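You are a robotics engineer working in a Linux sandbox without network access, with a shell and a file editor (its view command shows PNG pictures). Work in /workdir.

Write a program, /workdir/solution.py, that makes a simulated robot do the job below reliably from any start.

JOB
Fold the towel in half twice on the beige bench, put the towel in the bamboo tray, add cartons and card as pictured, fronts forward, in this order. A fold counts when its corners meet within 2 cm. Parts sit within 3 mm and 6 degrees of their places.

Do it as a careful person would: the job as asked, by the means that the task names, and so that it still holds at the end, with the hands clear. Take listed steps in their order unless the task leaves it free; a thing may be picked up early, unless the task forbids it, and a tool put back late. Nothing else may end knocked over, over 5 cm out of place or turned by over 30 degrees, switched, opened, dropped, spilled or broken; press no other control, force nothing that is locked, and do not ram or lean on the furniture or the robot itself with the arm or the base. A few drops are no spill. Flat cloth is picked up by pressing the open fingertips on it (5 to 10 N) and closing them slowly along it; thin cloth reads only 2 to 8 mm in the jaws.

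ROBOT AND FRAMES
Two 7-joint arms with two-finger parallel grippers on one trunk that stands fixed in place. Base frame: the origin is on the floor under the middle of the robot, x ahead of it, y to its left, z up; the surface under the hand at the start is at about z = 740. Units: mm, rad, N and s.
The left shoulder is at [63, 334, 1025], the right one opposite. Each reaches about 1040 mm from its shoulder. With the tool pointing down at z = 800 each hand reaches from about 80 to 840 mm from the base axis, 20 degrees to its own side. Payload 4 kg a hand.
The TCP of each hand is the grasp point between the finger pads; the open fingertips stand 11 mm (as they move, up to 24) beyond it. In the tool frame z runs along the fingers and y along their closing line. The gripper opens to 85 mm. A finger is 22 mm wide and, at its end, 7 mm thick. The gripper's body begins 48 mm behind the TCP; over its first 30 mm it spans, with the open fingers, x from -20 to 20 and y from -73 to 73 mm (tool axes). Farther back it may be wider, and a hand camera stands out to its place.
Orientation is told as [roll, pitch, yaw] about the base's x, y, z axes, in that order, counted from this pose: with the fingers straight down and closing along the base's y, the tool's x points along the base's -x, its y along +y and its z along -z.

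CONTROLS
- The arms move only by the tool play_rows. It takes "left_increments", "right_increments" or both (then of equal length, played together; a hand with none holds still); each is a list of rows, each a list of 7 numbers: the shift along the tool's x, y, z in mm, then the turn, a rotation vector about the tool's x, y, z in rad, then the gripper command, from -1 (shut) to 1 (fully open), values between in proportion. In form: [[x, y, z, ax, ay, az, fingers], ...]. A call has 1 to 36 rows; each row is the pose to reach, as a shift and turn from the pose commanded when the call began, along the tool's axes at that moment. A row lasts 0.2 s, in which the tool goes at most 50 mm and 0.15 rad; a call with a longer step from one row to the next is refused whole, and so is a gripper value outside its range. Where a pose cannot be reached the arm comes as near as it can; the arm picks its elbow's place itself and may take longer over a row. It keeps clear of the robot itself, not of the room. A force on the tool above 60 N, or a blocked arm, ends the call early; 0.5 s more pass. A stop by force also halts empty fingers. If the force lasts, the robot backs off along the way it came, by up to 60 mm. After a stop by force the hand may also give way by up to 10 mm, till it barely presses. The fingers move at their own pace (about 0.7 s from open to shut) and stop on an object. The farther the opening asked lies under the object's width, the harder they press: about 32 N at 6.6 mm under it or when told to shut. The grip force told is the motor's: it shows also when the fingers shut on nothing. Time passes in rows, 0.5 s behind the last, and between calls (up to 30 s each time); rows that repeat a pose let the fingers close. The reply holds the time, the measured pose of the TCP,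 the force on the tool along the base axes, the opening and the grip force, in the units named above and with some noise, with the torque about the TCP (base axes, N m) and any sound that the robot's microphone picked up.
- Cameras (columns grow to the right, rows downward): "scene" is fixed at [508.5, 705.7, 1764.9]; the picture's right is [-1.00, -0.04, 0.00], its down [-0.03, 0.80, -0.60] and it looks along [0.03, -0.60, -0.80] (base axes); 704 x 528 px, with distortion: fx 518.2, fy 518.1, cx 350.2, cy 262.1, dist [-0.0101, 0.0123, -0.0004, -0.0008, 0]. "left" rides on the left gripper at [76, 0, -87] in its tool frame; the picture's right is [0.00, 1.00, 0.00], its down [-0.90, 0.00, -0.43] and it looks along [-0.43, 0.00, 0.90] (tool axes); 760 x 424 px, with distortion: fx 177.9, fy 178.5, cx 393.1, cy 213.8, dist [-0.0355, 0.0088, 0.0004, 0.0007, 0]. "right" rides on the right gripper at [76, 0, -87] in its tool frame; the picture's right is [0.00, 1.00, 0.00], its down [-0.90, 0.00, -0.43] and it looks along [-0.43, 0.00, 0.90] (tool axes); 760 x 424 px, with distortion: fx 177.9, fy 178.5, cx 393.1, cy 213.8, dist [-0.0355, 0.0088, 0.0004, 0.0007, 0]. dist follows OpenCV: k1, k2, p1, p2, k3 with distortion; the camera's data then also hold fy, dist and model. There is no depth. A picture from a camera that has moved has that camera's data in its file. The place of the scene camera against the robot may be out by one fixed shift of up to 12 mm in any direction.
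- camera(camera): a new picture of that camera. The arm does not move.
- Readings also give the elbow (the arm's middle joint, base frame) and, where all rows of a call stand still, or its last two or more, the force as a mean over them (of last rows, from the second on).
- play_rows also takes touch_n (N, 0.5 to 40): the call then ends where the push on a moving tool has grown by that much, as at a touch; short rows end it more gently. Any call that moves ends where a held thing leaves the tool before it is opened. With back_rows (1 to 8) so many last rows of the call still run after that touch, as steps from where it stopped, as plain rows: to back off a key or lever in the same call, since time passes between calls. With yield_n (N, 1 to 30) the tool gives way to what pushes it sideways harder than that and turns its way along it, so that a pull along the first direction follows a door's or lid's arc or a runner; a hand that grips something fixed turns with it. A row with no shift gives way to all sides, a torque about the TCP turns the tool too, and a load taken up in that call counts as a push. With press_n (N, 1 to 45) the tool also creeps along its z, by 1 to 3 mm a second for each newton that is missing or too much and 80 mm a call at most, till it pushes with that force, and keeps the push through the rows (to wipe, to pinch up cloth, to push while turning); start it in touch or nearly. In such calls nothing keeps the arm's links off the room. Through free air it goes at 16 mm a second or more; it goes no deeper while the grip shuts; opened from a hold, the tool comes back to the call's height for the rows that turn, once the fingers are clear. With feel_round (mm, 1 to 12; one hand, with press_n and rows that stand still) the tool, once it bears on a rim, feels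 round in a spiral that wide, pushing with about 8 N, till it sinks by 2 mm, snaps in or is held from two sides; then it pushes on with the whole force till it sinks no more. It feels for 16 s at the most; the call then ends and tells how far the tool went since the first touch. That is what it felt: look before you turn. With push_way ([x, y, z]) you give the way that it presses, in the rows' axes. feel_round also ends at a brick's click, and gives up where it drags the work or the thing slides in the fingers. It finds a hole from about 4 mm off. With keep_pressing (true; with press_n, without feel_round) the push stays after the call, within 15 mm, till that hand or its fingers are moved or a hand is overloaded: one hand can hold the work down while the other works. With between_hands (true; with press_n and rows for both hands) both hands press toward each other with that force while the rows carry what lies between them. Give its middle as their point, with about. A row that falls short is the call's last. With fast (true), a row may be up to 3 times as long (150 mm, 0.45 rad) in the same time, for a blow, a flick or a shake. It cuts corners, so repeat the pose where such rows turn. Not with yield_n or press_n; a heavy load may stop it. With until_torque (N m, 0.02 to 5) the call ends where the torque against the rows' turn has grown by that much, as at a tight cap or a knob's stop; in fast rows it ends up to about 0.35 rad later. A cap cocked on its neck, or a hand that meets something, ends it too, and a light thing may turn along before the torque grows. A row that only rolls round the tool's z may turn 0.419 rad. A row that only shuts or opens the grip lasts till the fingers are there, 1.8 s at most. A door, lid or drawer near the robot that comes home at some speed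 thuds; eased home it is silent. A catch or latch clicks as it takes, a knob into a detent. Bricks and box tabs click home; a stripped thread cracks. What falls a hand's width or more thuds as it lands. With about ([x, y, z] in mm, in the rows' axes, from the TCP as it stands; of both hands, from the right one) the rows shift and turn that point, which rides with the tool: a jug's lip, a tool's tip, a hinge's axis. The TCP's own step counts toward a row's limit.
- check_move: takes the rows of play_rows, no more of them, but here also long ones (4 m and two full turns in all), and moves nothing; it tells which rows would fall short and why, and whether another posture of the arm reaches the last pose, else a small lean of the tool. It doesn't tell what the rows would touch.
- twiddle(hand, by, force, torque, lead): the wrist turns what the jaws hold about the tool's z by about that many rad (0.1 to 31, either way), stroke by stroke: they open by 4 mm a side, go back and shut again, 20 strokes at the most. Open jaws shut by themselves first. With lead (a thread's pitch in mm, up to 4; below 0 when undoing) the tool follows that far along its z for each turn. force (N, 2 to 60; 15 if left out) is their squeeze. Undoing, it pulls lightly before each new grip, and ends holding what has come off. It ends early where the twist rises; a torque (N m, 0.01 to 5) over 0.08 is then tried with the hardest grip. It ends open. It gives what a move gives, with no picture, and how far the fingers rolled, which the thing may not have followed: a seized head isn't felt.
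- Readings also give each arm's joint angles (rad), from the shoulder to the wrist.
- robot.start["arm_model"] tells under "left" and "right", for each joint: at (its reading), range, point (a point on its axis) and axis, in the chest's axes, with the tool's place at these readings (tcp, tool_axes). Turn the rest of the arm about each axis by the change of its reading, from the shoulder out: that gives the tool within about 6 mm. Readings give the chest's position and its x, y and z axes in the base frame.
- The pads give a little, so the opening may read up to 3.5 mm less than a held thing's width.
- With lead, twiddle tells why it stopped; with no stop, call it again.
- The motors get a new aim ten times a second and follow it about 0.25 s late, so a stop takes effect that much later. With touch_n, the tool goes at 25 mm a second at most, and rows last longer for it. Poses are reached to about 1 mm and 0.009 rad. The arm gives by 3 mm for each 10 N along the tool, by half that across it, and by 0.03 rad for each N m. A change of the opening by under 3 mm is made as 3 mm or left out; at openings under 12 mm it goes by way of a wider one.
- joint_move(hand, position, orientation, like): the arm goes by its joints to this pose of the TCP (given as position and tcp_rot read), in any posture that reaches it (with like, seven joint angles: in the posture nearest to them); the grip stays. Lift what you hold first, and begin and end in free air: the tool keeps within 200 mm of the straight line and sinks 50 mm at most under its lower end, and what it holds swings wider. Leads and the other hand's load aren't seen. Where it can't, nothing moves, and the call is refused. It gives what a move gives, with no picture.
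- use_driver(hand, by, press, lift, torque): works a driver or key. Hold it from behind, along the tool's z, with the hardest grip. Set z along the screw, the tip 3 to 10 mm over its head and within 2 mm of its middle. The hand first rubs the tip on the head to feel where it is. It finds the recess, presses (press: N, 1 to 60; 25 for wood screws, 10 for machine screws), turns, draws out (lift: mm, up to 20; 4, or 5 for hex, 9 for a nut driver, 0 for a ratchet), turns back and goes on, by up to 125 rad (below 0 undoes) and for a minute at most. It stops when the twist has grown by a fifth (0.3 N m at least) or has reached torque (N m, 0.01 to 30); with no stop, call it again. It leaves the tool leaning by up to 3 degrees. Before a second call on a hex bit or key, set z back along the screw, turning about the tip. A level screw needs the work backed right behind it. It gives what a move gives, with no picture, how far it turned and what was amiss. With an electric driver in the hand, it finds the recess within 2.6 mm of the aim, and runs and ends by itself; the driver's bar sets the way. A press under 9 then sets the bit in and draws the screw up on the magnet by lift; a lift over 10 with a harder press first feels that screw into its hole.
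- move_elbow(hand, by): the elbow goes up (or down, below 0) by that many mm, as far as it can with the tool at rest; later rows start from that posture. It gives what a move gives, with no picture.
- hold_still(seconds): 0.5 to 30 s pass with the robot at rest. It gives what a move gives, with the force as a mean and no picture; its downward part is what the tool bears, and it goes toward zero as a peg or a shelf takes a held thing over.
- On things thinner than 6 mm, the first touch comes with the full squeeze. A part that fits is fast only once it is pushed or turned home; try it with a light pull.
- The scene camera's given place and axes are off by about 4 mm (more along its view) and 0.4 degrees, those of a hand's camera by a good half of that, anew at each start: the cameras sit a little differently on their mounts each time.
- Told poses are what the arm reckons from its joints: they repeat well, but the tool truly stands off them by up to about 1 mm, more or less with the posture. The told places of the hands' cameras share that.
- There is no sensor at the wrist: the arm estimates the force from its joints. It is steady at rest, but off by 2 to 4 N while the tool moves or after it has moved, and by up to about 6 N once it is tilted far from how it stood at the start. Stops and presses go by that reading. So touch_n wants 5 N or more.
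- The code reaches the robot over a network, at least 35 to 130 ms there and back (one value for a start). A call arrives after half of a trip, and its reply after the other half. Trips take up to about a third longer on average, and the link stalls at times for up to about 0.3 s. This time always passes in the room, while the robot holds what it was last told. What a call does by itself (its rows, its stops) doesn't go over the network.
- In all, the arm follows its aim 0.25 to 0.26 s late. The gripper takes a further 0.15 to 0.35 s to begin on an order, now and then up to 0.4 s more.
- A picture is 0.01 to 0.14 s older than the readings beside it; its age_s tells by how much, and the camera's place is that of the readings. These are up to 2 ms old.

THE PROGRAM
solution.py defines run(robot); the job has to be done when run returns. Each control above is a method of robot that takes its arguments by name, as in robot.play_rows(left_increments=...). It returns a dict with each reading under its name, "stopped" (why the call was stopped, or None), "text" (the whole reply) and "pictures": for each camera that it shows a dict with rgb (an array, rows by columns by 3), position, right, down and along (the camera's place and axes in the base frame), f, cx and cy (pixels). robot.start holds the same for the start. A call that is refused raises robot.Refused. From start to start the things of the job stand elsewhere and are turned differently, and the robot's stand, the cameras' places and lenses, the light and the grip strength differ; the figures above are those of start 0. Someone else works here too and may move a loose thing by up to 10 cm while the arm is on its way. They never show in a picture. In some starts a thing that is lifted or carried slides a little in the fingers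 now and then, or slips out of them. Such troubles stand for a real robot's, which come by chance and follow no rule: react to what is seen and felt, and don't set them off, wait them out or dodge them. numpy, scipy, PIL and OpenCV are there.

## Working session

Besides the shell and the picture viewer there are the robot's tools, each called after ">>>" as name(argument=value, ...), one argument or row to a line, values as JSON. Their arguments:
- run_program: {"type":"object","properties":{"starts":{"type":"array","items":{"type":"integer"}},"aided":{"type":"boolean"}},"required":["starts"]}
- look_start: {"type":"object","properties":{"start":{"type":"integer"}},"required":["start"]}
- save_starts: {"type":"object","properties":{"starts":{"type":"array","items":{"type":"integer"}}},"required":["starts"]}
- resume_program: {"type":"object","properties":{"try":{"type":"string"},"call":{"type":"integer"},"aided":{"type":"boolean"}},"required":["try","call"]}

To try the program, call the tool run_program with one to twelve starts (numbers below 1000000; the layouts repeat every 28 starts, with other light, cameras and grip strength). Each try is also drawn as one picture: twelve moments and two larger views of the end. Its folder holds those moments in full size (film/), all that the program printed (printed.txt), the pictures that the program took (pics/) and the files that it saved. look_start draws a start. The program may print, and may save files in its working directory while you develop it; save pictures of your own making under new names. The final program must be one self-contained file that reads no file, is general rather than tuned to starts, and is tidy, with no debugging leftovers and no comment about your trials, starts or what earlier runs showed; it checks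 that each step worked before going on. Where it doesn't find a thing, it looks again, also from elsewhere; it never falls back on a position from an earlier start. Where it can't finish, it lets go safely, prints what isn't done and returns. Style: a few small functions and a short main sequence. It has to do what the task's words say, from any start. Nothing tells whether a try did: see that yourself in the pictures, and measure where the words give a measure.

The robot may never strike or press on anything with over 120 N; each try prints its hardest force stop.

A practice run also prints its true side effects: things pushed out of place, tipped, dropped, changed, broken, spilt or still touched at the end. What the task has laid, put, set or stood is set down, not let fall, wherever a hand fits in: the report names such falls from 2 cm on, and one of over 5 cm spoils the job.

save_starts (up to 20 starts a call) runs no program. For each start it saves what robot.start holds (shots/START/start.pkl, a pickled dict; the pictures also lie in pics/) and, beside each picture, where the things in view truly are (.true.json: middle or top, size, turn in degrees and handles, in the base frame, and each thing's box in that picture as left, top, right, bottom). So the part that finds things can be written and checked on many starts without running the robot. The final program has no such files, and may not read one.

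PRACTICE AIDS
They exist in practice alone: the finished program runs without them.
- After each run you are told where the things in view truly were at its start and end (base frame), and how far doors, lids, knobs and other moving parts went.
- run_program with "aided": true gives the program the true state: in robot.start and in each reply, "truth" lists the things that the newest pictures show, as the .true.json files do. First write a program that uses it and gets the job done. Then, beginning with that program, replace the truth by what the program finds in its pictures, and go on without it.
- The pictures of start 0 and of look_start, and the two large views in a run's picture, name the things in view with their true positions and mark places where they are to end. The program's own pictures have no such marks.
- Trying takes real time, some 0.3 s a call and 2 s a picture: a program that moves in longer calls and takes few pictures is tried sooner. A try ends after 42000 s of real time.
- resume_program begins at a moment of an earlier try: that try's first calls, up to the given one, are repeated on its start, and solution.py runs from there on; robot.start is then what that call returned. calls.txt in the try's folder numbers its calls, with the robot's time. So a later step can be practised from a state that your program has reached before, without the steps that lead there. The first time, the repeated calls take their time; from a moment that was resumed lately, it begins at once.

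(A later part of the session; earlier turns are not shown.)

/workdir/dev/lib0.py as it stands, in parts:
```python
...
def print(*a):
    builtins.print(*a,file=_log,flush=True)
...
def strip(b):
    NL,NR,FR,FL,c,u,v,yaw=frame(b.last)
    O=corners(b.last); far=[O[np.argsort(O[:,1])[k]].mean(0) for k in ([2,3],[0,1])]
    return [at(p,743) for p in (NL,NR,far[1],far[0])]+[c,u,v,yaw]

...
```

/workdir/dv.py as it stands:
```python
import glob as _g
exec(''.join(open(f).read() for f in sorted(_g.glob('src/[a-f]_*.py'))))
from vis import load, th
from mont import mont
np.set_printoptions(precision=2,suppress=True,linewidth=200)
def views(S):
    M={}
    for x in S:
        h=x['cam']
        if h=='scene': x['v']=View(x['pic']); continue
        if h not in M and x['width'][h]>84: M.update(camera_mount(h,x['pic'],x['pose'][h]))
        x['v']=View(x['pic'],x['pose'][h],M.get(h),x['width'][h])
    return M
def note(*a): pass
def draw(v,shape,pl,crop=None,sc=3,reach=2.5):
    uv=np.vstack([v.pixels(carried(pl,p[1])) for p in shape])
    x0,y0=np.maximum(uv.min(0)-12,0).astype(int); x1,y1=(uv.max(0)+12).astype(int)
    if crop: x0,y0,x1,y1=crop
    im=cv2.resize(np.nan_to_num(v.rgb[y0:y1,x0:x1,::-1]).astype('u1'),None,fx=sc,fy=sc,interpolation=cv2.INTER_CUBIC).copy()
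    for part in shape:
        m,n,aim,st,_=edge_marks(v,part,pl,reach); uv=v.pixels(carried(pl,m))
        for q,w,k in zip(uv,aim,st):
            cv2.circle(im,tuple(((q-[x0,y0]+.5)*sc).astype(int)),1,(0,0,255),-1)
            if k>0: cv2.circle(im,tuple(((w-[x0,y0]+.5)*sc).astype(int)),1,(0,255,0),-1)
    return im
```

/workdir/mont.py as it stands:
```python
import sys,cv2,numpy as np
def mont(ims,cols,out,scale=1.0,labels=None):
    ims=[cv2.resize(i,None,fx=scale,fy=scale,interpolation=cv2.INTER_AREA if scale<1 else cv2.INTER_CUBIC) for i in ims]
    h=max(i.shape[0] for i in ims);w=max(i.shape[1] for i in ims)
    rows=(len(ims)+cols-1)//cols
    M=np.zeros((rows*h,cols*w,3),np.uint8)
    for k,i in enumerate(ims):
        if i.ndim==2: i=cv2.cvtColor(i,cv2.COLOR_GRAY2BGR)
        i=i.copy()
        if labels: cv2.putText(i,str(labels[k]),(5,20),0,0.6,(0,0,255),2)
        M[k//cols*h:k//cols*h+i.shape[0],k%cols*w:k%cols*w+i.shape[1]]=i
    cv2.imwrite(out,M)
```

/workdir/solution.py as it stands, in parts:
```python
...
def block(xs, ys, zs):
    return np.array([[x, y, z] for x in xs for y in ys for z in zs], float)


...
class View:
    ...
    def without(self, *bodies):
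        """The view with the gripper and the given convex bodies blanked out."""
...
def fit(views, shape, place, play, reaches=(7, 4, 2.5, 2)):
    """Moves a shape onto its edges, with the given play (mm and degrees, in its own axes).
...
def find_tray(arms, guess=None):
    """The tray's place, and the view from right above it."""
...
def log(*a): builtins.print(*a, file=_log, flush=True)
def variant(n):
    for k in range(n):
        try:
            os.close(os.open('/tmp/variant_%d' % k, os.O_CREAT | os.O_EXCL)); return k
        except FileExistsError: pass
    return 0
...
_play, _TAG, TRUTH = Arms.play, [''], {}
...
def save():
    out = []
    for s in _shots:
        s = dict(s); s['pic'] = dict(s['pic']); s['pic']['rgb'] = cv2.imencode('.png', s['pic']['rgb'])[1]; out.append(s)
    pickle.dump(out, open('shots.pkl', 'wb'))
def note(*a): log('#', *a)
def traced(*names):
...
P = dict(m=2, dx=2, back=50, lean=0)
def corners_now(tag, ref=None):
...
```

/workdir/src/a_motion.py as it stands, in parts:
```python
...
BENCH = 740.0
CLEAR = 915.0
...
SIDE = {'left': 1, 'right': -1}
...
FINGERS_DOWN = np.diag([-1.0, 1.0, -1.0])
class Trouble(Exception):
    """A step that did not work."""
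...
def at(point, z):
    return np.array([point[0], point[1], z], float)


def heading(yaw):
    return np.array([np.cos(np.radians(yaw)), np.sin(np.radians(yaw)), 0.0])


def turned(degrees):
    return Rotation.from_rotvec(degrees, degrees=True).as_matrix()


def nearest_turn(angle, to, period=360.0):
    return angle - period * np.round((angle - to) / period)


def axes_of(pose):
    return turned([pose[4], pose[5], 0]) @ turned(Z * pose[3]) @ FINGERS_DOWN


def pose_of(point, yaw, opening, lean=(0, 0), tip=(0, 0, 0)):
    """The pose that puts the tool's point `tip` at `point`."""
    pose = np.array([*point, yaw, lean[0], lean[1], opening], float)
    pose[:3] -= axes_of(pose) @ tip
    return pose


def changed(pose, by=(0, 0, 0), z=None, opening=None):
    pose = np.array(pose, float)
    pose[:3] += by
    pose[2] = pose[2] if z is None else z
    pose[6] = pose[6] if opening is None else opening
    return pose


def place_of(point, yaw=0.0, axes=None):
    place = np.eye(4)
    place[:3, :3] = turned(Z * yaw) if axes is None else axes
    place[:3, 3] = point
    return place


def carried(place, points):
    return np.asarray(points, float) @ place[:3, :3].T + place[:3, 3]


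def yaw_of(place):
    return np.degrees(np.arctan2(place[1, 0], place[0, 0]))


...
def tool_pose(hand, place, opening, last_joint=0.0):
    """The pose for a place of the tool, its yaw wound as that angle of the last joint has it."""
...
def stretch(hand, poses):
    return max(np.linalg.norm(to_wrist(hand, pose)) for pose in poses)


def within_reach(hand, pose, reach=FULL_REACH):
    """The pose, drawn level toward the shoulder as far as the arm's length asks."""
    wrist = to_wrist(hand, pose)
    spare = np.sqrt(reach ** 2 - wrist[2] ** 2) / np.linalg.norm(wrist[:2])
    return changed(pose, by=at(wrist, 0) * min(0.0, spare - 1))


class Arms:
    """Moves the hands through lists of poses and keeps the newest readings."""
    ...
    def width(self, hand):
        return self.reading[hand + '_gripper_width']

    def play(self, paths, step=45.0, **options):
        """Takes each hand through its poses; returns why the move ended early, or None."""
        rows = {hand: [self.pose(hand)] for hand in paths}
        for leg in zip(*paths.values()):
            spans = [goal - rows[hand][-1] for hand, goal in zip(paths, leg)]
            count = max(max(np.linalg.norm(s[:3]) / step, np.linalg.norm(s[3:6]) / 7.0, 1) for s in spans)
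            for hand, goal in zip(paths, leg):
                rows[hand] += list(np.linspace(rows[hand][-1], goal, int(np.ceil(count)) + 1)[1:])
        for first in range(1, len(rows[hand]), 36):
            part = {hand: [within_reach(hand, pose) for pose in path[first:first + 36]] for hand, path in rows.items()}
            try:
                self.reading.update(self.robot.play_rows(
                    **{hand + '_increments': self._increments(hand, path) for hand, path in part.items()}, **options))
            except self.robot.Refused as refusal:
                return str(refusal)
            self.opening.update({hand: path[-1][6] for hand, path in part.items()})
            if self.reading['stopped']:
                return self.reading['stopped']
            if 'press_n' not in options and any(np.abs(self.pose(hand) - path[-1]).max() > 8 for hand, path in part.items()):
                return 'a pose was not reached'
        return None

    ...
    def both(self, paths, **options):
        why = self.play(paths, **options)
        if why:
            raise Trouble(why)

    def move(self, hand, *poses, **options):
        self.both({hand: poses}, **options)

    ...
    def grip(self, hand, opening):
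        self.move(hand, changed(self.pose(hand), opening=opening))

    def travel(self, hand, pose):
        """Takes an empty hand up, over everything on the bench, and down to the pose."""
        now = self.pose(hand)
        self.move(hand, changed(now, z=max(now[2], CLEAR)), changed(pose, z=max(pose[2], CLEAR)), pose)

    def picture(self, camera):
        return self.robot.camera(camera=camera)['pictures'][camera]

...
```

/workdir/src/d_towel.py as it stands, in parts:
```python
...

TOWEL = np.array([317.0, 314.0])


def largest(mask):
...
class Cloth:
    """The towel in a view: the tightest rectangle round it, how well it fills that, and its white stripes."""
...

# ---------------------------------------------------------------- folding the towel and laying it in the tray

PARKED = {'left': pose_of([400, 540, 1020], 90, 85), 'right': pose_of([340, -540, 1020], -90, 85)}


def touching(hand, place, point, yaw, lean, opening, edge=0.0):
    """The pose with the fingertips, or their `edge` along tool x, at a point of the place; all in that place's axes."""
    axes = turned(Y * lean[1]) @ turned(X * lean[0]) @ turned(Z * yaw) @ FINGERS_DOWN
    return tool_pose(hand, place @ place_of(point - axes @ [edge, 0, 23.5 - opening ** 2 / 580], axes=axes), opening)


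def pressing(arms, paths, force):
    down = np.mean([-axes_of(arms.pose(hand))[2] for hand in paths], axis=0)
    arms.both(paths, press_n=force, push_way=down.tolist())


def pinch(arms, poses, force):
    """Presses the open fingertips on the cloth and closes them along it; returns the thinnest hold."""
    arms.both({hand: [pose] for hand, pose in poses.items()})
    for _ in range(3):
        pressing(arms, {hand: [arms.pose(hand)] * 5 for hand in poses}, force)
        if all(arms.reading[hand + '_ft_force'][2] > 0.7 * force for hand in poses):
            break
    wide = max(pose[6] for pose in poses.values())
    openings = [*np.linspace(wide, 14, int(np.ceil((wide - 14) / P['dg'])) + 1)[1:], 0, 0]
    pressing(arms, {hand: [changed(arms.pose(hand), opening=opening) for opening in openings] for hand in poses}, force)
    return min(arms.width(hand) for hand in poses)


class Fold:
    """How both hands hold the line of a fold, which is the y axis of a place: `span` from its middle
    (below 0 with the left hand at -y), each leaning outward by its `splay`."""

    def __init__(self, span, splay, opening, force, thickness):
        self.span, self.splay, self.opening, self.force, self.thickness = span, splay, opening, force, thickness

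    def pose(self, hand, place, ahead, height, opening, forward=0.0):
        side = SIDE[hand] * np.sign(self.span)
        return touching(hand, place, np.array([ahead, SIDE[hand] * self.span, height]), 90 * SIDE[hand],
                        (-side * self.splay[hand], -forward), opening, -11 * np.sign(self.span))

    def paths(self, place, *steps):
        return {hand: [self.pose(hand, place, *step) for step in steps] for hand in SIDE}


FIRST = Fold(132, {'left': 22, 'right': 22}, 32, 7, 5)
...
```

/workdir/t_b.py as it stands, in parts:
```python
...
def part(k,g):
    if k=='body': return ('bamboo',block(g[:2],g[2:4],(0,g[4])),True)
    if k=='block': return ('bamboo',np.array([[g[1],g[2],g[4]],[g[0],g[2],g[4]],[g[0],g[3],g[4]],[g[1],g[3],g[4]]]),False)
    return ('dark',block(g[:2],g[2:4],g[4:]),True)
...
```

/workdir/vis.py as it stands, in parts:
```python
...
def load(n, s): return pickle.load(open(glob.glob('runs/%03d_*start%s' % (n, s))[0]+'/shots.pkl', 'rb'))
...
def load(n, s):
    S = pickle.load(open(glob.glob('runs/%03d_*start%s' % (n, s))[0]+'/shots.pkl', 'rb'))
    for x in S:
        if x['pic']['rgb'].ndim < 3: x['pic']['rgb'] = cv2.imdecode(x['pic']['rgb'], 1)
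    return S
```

```bash
cd /workdir && cat > t_c.py <<'E'
exec(open('dv.py').read())
import json,glob,os
for s in range(28):
    T={}
    for f in glob.glob('shots/%d/pics/*.true.json'%s)+glob.glob('shots/%d/*.true.json'%s):
        j=json.load(open(f)); j=j['things'] if isinstance(j,dict) else j
        for t in j: T[t['name']+('' if 'centre' in t else ' top')]=t
    if 'towel' not in T: print(s,'?'); continue
    O=np.array(T['towel']['own_corners'],float); c0=O.mean(0); d=(O[3]+O[2]-O[0]-O[1]); yaw=nearest_turn(np.degrees(np.arctan2(d[1],d[0])),0,90)
    tw=place_of(at(c0,740),yaw); tr=np.array(T['bamboo tray']['centre'])-[21,0,0] if 'bamboo tray' in T else np.zeros(3)
    print(s,c0[:2].round(),'%.0f'%yaw,'tray',tr[:2].round(),T.get('bamboo tray',{}).get('turn'),'rel',(c0-tr)[:2].round(),[round(stretch(h,FIRST.paths(tw,(0,9,32),(0,184,0))[h])) for h in SIDE])
E
python3 t_c.py; cat src/e_items.py
```

```text
0 [617. 113.] 16 tray [ 573. -252.] None rel [ 44. 365.] [533, 688]
1 [524. 122.] 14 tray [ 473. -252.] None rel [ 51. 374.] [455, 603]
2 [652. 139.] 18 tray [ 573. -252.] None rel [ 78. 391.] [555, 738]
3 [526. 127.] 13 tray [ 473. -252.] None rel [ 53. 379.] [462, 601]
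4 [578. 144.] 16 tray [ 473. -202.] None rel [105. 346.] [498, 665]
5 [650. 210.] 5 tray [0. 0.] None rel [650. 210.] [617, 710]
6 [624. 166.] 5 tray [ 523. -202.] None rel [101. 368.] [586, 669]
7 [504. 204.] 12 tray [ 423. -202.] None rel [ 82. 406.] [459, 613]
8 [610. 126.] 12 tray [ 523. -252.] None rel [ 86. 378.] [538, 672]
9 [495. 118.] 5 tray [ 423. -302.] None rel [ 72. 420.] [462, 542]
10 [508. 238.] 8 tray [ 423. -102.] None rel [ 84. 340.] [484, 619]
11 [516.  68.] 1 tray [ 473. -302.] None rel [ 43. 370.] [497, 527]
12 [494. 146.] -9 tray [ 423. -252.] None rel [ 71. 398.] [518, 505]
13 [495. 182.] -6 tray [ 423. -152.] None rel [ 72. 334.] [512, 533]
14 [748. 226.] 7 tray [ 623. -152.] None rel [125. 378.] [703, 808]
15 [678. 186.] -4 tray [ 623. -202.] None rel [ 55. 388.] [675, 690]
16 [488. 307.] 16 tray [ 423. -102.] None rel [ 64. 409.] [466, 671]
17 [607. 210.] -12 tray [ 523. -152.] None rel [ 84. 362.] [642, 617]
18 [517. 166.] 3 tray [ 473. -152.] None rel [ 44. 318.] [494, 574]
19 [541. 142.] 4 tray [ 473. -252.] None rel [ 68. 394.] [510, 586]
20 [563. 146.] -2 tray [ 523. -202.] None rel [ 40. 348.] [554, 584]
21 [449.  75.] 0 tray [ 423. -252.] None rel [ 26. 327.] [439, 471]
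22 [567. 289.] 19 tray [ 473. -102.] None rel [ 94. 391.] [510, 733]
23 [613. 264.] 2 tray [ 523. -102.] None rel [ 90. 366.] [607, 693]
24 [568. 138.] 6 tray [ 523. -202.] None rel [ 46. 340.] [526, 616]
25 [502. 246.] 10 tray [ 473. -102.] None rel [ 29. 348.] [474, 626]
26 [562. 130.] 6 tray [ 523. -252.] None rel [ 38. 382.] [521, 605]
27 [457. 262.] 13 tray [ 423. -102.] None rel [ 34. 364.] [435, 610]


# ---------------------------------------------------------------- the cartons and the card

CARRY = 790.0
LOOKOUTS = [(480, -330, 1040), (600, -400, 980), (400, -420, 980), (600, -220, 980), (400, -130, 1020)]


def lookout(arms, point, yaw=-90.0, back=0.0):
    """The right hand's view with the tool at the point, or that far behind it as seen from the camera."""
    pose = tool_pose('right', place_of(point + back * heading(yaw), axes=axes_of(pose_of(point, yaw, 85))), 85)
    arms.travel('right', within_reach('right', pose, 715))
    return arms.view('right')


def find_tray(arms, guess=None):
    """The tray's place, and the view from right above it."""
    lookouts = [np.array(spot, float) for spot in LOOKOUTS]
    for _ in range(8):
        view = lookout(arms, lookouts[0] if guess is None else carried(guess, [20, -60, 230]))
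        tray = tray_in(view.without(), guess)
        if tray is not None and guess is not None and np.linalg.norm(tray[:3, 3] - guess[:3, 3]) < 40:
            return tray, view
        lookouts, guess = lookouts[1:] + lookouts[:1], tray
    raise Trouble('the tray was not found')


def examine(arms, item, place):
    """Looks closely at an item; returns its place, turned so that its front is its -y, or None."""
    turns = (0, 90, 180, 270) if item is WASH else (0, 180)
    facing = nearest_turn(yaw_of(place) + 90, -90, 180) if item is CARD else -90
    scores = np.zeros(len(turns))
    for yaw in (facing, facing - 180, facing):
        view = lookout(arms, at(place[:3, 3], 940 if item is WASH else CLEAR), yaw, -75 if item is CARD else 50)
        overlap, seen = next(iter(sightings(view, item)), (0, None))
        if overlap < 0.5:
            return None
        seen = standing([view], item, seen)[0]
        seen = place_of(seen[:3, 3], nearest_turn(yaw_of(seen), yaw_of(place), turns[1]))
        scores = scores * (np.linalg.norm(seen[:3, 3] - place[:3, 3]) < 8) + front_scores(view, item, seen, turns)
        place = seen
        if np.diff(np.sort(scores))[-1] > 0.07:
            return place @ place_of([0, 0, 0], turns[np.argmax(scores)])
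    return None


def find_item(arms, item, view):
    """The item's place, from what the view and, if need be, further views suggest."""
    for spot in LOOKOUTS:
        for overlap, guess in sightings(view, item)[:2]:
            place = examine(arms, item, guess) if overlap > 0.35 else None
            if place is not None:
                return place
        view = lookout(arms, np.array(spot, float))
    raise Trouble('the %s was not found standing' % item.name)


def holding(item, place, grasp, opening, rise=0.0):
    """The right hand's pose with the item at the place, raised by so much; `grasp` is the item's place in the tool."""
    return changed(tool_pose('right', place @ np.linalg.inv(grasp), opening), by=Z * rise)


def choose_grasp(item, places):
    """From above by front and back, leaning only as much as the arm's reach asks."""
    def grasp(lean):
        return np.linalg.inv(place_of(Z * (item.size[2] - item.hold), axes=turned(Y * lean) @ FINGERS_DOWN))

    def cost(lean):
        return max(stretch('right', [holding(item, place, grasp(lean), 0, 35) for place in places]), 720) + abs(lean) / 20

    return grasp(min(range(-15, 16, 5), key=cost))


def pick(arms, item, place, grasp):
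    """Grips the item gently; returns its place in the tool."""
    depth = item.size[1]
    arms.travel('right', holding(item, place, grasp, 85, item.hold + 30))
    view = arms.view('right')
    seen, share = fit([view], item.shape(item.rest[1]), place, (0.5 if item is CARD else 3, 3, 0.3, 0, 0, 2))
    if share < 0.45 or np.linalg.norm(seen[:3, 3] - place[:3, 3]) > 5:
        raise Trouble('the %s is no longer where it was' % item.name)
    arms.move('right', holding(item, seen, grasp, depth + 20, item.hold + 30))
    if arms.feel('right', holding(item, seen, grasp, depth + 20)):
        raise Trouble('the fingers met something at the %s' % item.name)
    arms.grip('right', max(depth - 4, 0))
    if abs(arms.width('right') - depth) > min(depth / 2, 2.5):
        raise Trouble('the %s is not between the fingers' % item.name)
    held = np.linalg.inv(tool_place(arms.pose('right'))) @ seen
    return place_of([held[0, 3], 0, held[2, 3]], axes=grasp[:3, :3])


def way_round(start, goal, obstacles):
    """The corner of the shortest way with one corner that keeps off the (point, radius) obstacles, or None."""
    def free(a, b):
        line = np.linspace(a, b, 30)
        return all(np.linalg.norm(line - point, axis=1).min() >= min(radius, np.linalg.norm(start - point) - 1)
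                   for point, radius in obstacles)

    corners = [np.array([x, y]) for x in np.arange(max(start[0], goal[0]), min(start[0], goal[0]) - 250, -20)
               for y in np.linspace(start[1], goal[1], 9)]
    corners.sort(key=lambda corner: np.linalg.norm(corner - start) + np.linalg.norm(corner - goal))
    return next((corner for corner in corners if free(start, corner) and free(corner, goal)), None)


def carry(arms, item, grasp, goal, others):
    """Lifts the held item and takes it to above the goal, round the other items or else over them."""
    now = arms.pose('right')
    start = (tool_place(now) @ grasp)[:3, 3]
    corner = way_round(start[:2], goal[:2, 3], [(place[:2, 3], item.radius + other.radius + 12) for other, place in others])
    foot = CARRY if corner is not None else max(place[2, 3] + other.size[2] for other, place in others) + 12
    lifted, over = changed(now, by=Z * (foot - start[2])), holding(item, goal, grasp, now[6], foot - goal[2, 3])
    arms.move('right', lifted, step=15)
    middle = (lifted + over) / 2
    middle[:2] = middle[:2] if corner is None else corner
    arms.move('right', middle, over, step=25)


def aim(arms, item, grasp, tray, nudge):
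    """Holds the item just over its seat, by what the camera sees of both; returns grasp and tray as seen."""
    for _ in range(4):
        over = holding(item, tray @ place_of(nudge) @ item.seat, grasp, arms.opening['right'], item.sunk + 7)
        arms.move('right', over, step=15)
        view, tool = arms.view('right'), tool_place(arms.pose('right'))
        seen, share = fit([view], item.shape(), tool @ grasp, (4, 0.7, 4, 0.2, 1.5, 0.3))
        if share < 0.4:
            raise Trouble('the %s is not seen in the fingers' % item.name)
        grasp = np.linalg.inv(tool) @ seen
        tray = tray_in(view.without(carried(seen, item.shape()[0][1])), tray)
        if tray is None:
            raise Trouble('the tray is no longer where it was')
        if np.linalg.norm((np.linalg.inv(tray @ place_of(nudge) @ item.seat) @ seen)[:2, 3]) < 0.6:
            break
    return grasp, tray


def insert(arms, item, grasp, tray):
    """Lowers the held item till it stands on the floor of its seat; returns the tray's place."""
    for nudge in ((0, 0), (0, 0), (1, 0), (-1, 0), (0, 1.5), (0, -1.5), (1.5, 1.5), (-1.5, -1.5)):
        nudge = np.array([*nudge, 0.0])
        grasp, tray = aim(arms, item, grasp, tray, nudge)
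        arms.feel('right', holding(item, tray @ place_of(nudge) @ item.seat, grasp, arms.opening['right'], -6))
        if (tool_place(arms.pose('right')) @ grasp)[2, 3] < BENCH + TRAY_FLOOR + 6:
            return tray
        arms.move('right', changed(arms.pose('right'), by=Z * 8))
    raise Trouble('the %s does not go into its seat' % item.name)


def let_go(arms, item):
    arms.grip('right', item.size[1] + 20)
    arms.move('right', changed(arms.pose('right'), by=Z * (item.hold + 35)), step=20)


def is_seated(view, item, tray):
    seat = tray @ item.seat
    seen, share = fit([view], item.shape(item.sunk), seat, (4, 4, 2, 0, 0, 4))
    return share > 0.5 and np.linalg.norm(seen[:3, 3] - seat[:3, 3]) < 4


def add_item(arms, item, tray):
    """Stands one item in its seat; returns the tray's place."""
    why = None
    for attempt in range(6):
        tray, view = find_tray(arms, tray)
        if attempt and is_seated(view, item, tray):
            return tray
        place = find_item(arms, item, view)
        others = [(other, tray @ other.seat if ITEMS.index(other) < ITEMS.index(item) else find_rough(view, other))
                  for other in ITEMS if other is not item]
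        others = [(other, where) for other, where in others if where is not None]
        grasp = choose_grasp(item, [place, tray @ item.seat])
        try:
            grasp = pick(arms, item, place, grasp)
            carry(arms, item, grasp, tray @ item.seat, others)
            tray = insert(arms, item, grasp, tray)
        except Trouble as trouble:
            why = trouble
            note('trouble', trouble)
            if arms.opening['right'] < item.size[1] and arms.width('right') > item.size[1] - min(item.size[1] / 2, 2.5):
                carry(arms, item, grasp, place, others)
                arms.feel('right', holding(item, place, grasp, arms.opening['right'], -4))
        let_go(arms, item)
    raise Trouble(why)


def find_rough(view, item):
    overlap, place = next(iter(sightings(view, item)), (0, None))
    return place if overlap > 0.3 else None


ITEMS = [WASH, CREAM, CARD]
```

```bash
cd /workdir && cp src/d_towel.py dev/d_towel_v2.py && python3 - <<'E'
s=open('src/d_towel.py').read()
head=s[:s.index("# ---------------------------------------------------------------- folding the towel and")]
body='''# ---------------------------------------------------------------- folding the towel and laying it in the tray

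PARKED = {'left': pose_of([400, 540, 1020], 90, 85), 'right': pose_of([340, -540, 1020], -90, 85)}


def touching(hand, place, point, yaw, lean, opening, edge=0.0):
    """The pose with the fingertips, or their `edge` along tool x, at a point of the place; all in that place's axes."""
    axes = turned(Y * lean[1]) @ turned(X * lean[0]) @ turned(Z * yaw) @ FINGERS_DOWN
    return tool_pose(hand, place @ place_of(point - axes @ [edge, 0, 23.5 - opening ** 2 / 580], axes=axes), opening)


def pressing(arms, paths, force):
    down = np.mean([-axes_of(arms.pose(hand))[2] for hand in paths], axis=0)
    arms.both(paths, press_n=force, push_way=down.tolist(), step=10)


def press_on(arms, poses, force):
    arms.both({hand: [pose] for hand, pose in poses.items()})
    for _ in range(3):
        pressing(arms, {hand: [arms.pose(hand)] * 5 for hand in poses}, force)
        if all(arms.reading[hand + '_ft_force'][2] > 0.7 * force for hand in poses):
            return


def pinch(arms, poses, force):
    """Presses the open fingertips on the cloth and closes them along it; returns the thinnest hold."""
    press_on(arms, poses, force)
    wide = max(pose[6] for pose in poses.values())
    openings = [*np.linspace(wide, 14, int(np.ceil((wide - 14) / 9)) + 1)[1:], 0, 0]
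    pressing(arms, {hand: [changed(arms.pose(hand), opening=opening) for opening in openings] for hand in poses}, force)
    return min(arms.width(hand) for hand in poses)


def find_towel(arms, point, height, above):
    """The towel, seen whole from right above by the left hand."""
    for _ in range(5):
        pose = touching('left', place_of(at(point, BENCH)), np.array([0, 0.4 * above, above]), 90, (-22, 0), 85)
        arms.travel('left', within_reach('left', pose, 715))
        view = arms.view('left')
        cloth = Cloth(view, height)
        if cloth.whole:
            return cloth, view
        point, above = cloth.place[:2, 3], min(above + 30, 300)
    raise Trouble('the towel was not seen whole')


def slide_towel(arms, towel, goal):
    """Draws the flat towel to the goal under the left hand's fingertips."""
    way = at(goal, BENCH) - towel[:3, 3]
    yaw = nearest_turn(np.degrees(np.arctan2(way[1], way[0])), 30, 180)
    start = pose_of(towel[:3, 3] + way * 120 / np.linalg.norm(way) + Z * 27, yaw, 60)
    arms.travel('left', changed(start, by=Z * 60))
    press_on(arms, {'left': start}, 6)
    pressing(arms, {'left': [changed(arms.pose('left'), by=way)]}, 6)
    arms.move('left', changed(arms.pose('left'), z=CLEAR))


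def on_middle_line(place, *steps):
    """Both hands' paths near their own side edges of the towel, leaning outward."""
    def pose(hand, ahead, height, opening, forward=0.0):
        return touching(hand, place, np.array([ahead, 132 * SIDE[hand], height]), 90 * SIDE[hand], (-22 * SIDE[hand], -forward), opening, -11)

    return {hand: [pose(hand, *step) for step in steps] for hand in SIDE}


def flat_towel(view, place):
    return fit([view.without()], [('teal', block(*np.outer(TOWEL, (-0.5, 0.5)), (0, 5)), True)], place, (10, 10, 0.1, 0, 0, 3))


def fold_once(arms, towel, strip):
    """Lifts the towel by its middle line with both hands and lays it down doubled, the crease toward the robot."""
    arms.both(on_middle_line(towel, (0, 150, 85)))
    seen, share = fit([arms.view(hand).without() for hand in SIDE], FLAT, towel, (10, 10, 0.1, 0, 0, 3))
    note('seen', seen[:2, 3], '%.1f %.2f' % (yaw_of(seen), share))
    if share < 0.45 or np.linalg.norm(seen[:3, 3] - towel[:3, 3]) > 12:
        raise Trouble('the towel is no longer where it was')
    if pinch(arms, {hand: path[0] for hand, path in on_middle_line(seen, (P['m'], 9, 32)).items()}, 7) < 2:
        raise Trouble('the towel was not pinched up')
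    lift, swing = on_middle_line(seen, (0, 184, 0)), on_middle_line(strip, (260, 174, 0, 28))
    arms.both({hand: lift[hand] + swing[hand] for hand in SIDE}, step=35)
    arms.both(on_middle_line(strip, (210, 151, 0, 28), (160, 141, 0, 28), (125, 127, 0, 22), (90, 105, 0, 17), (-40, 16, 0, 10)), step=17)
    arms.both(on_middle_line(strip, (-40, 17, 30, 10), (-44, 38, 30), (-19, 38, 30), (-19, 18, 30), (-49, P['sk'] + 1, 30), (-69, P['sk'], 30), (-69, 32, 30)), step=14)
    arms.both({hand: [changed(arms.pose(hand), z=CLEAR)] for hand in SIDE})


def fold_again(arms, strip, length):
    """With the left hand, turns the strip's right end over onto its left end."""
    def on_strip(along, height, lean, opening=0):
        return touching('left', strip, np.array([P['off'] + 2 * (lean < -51), along - length / 2, height]), 270, (lean, 0), opening, -11)

    arms.travel('left', on_strip(10, 110, 42, 45))
    if pinch(arms, {'left': on_strip(10, 14, 42, 45)}, 10) < 5:
        raise Trouble('both layers of the towel were not pinched up')
    radius = length / 2 - 22
    arc = [on_strip(10 + radius * (1 - np.cos(t)), 8 + radius * np.sin(t), max(42 - 67 * t, -52))
           for t in [*np.linspace(0.08, 1.4, 16), *np.linspace(1.52, 2.5, 9)]]
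    arms.move('left', *arc[:8], step=15); arms.picture('right', 'arc1')
    arms.move('left', *arc[8:16], step=15); arms.picture('right', 'arc2')
    arms.move('left', *arc[16:], on_strip(length - 50, 55, -52), step=15); arms.picture('right', 'arc3')
    arms.grip('left', 50)
    arms.move('left', on_strip(length - 15, 70, -52, 50), on_strip(length + 10, 155, -52, 50), step=20)


def lay_in_tray(arms, stack, tray):
    """With the right hand, takes the folded towel near its last crease and trails it into the tray."""
    def at_point(place, point, yaw, opening=0):
        return touching('right', place, np.array(point, float), yaw, lean * heading(yaw + 90 + 180 * (P['mode'] == 2)), opening)

    if P['mode'] == 2:
        spot, yaw = (0, P['q'] - 80), -180
        way = [((0, 170, 72), yaw), ((0, spot[1] + 40, 72), yaw)]
    else:
        spot, yaw = (P['q'] / 2 ** .5 - 78,) * 2, -135
        way = [((-10, 160, 75), -100), ((0, 90, 75), -95), ((0, 20, 75), -110), ((spot[0] + 21, spot[1] + 21, 75), -135)]
    for lean in range(0, 30, 3):
        if stretch('right', [at_point(stack, (*spot, z), yaw) for z in (20, 100)]) < 722:
            break
    note('lean', lean)
    arms.travel('right', at_point(stack, (*spot, 100), yaw, P['W']))
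    if pinch(arms, {'right': at_point(stack, (*spot, 28), yaw, P['W'])}, P['F']) < 2:
        raise Trouble('not all layers of the towel were pinched up')
    arms.picture('left', 'pinch3'); corners_now('pinch3')
    low = arms.pose('right')[2] - BENCH - 23.5
    arms.move('right', changed(arms.pose('right'), z=805), *[at_point(tray, point, yaw) for point, yaw in way], step=15)
    arms.picture('left', 'over'); corners_now('over')
    arms.move('right', at_point(tray, (*spot, low + 8), yaw), step=15)
    pressing(arms, {'right': [arms.pose('right')] * 4}, 4)
    pressing(arms, {'right': [changed(arms.pose('right'), opening=opening) for opening in (30, 45, 70)]}, 4)
    arms.move('right', changed(arms.pose('right'), z=CLEAR), step=30)
'''
head=head.replace("TOWEL = np.array([317.0, 314.0])\n","TOWEL = np.array([317.0, 314.0])\nFLAT = [('teal', block(*np.outer(TOWEL, (-0.5, 0.5)), (0, 5)), True)]\n")
open('src/d_towel.py','w').write(head+body)
a=open('src/a_motion.py').read()
a=a.replace("any(np.abs(self.pose(hand) - path[-1]).max() > 8 for hand, path in part.items())","any(np.abs(self.pose(hand) - path[-1]).max() > 20 for hand, path in part.items())")
open('src/a_motion.py','w').write(a)
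E
cat > dev/g3.py <<'E'
traced('pinch')
def show(c): log('cloth', c.place[:2,3], '%.1f'%yaw_of(c.place), c.size, '%.2f'%c.fill, c.whole); return c
def run(robot):
    V=variant(12); log('variant', V); a = Arms(robot); P.clear()
    P['m']=3; P['sk']=12; P['off']=[0,15,25,35][V%4]
    P['mode'],P['q'],P['W'],P['F']=[(2,50,70,10),(2,40,55,10),(2,60,85,10),(1,40,85,10),(1,55,70,10),(2,50,70,15)][V//2]
    log('# par',P)
    try:
        a.move('left',PARKED['left'])
        tray,_ = find_tray(a)
        home=tray[:2,3]+[40,350]; spot=tray[:2,3]+[70,370]
        for _ in range(3):
            c,v=find_towel(a,spot,5,260); show(c)
            towel,share=flat_towel(v,c.place); log('towel',towel[:2,3],'%.1f %.2f'%(yaw_of(towel),share),TRUTH['towel']['centre'])
            far=max(stretch(h,p) for h,p in on_middle_line(towel,(0,9,32),(0,184,0)).items())
            if far<720: break
            log('# slide',far,home); slide_towel(a,towel,home); spot=home
        xs=np.clip(tray[0,3]-60,415,560); y0=max(tray[1,3]+146,16,554-np.sqrt(705**2-(xs+30-63)**2)); strip=place_of([xs,y0+157,BENCH])
        fold_once(a,towel,strip)
        a.both({'right':[pose_of([xs,y0-330,930],-90,85,(-25,0))],'left':[changed(a.pose('left'))]})
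        c,_=find_towel(a,strip[:2,3],8,170); show(c); corners_now('fold1')
        fold_again(a,c.place,c.size[1]-4)
        c,_=find_towel(a,strip[:2,3]+[0,75],15,150); show(c); corners_now('fold2')
        a.move('left',pose_of([xs,max(y0+380,420),960],90,85,(-40,0)))
        lay_in_tray(a,c.place,tray)
        t0=tray; tray,v=find_tray(a,tray); c=show(Cloth(v,20)); corners_now('tray'); log('# in tray',carried(np.linalg.inv(tray),c.place[:3,3])[:2],'%.1f'%(yaw_of(c.place)-yaw_of(tray)),'moved',(tray-t0)[:2,3])
    except Trouble as t: print('NOT DONE', t); log('! NOT DONE',t)
    finally: save()
E
cat build.sh; ./build.sh g3 && python3 -m py_compile solution.py && echo ok
```

```text
#!/bin/bash
cat src/[a-f]_*.py src/dbg.py dev/$1.py > solution.py; rm -f /tmp/variant_*; python3 -m pyflakes solution.py 2>/dev/null; python3 -c "import ast;ast.parse(open('solution.py').read())"
ok
```

```bash
cd /workdir && sed -i 's/pose_of(\[xs,y0-330,930\],-90,85,(-25,0))/pose_of([xs-120,y0-380,935],-90,85,(35,0))/' dev/g3.py && ./build.sh g3
```

```text
(no output)
```

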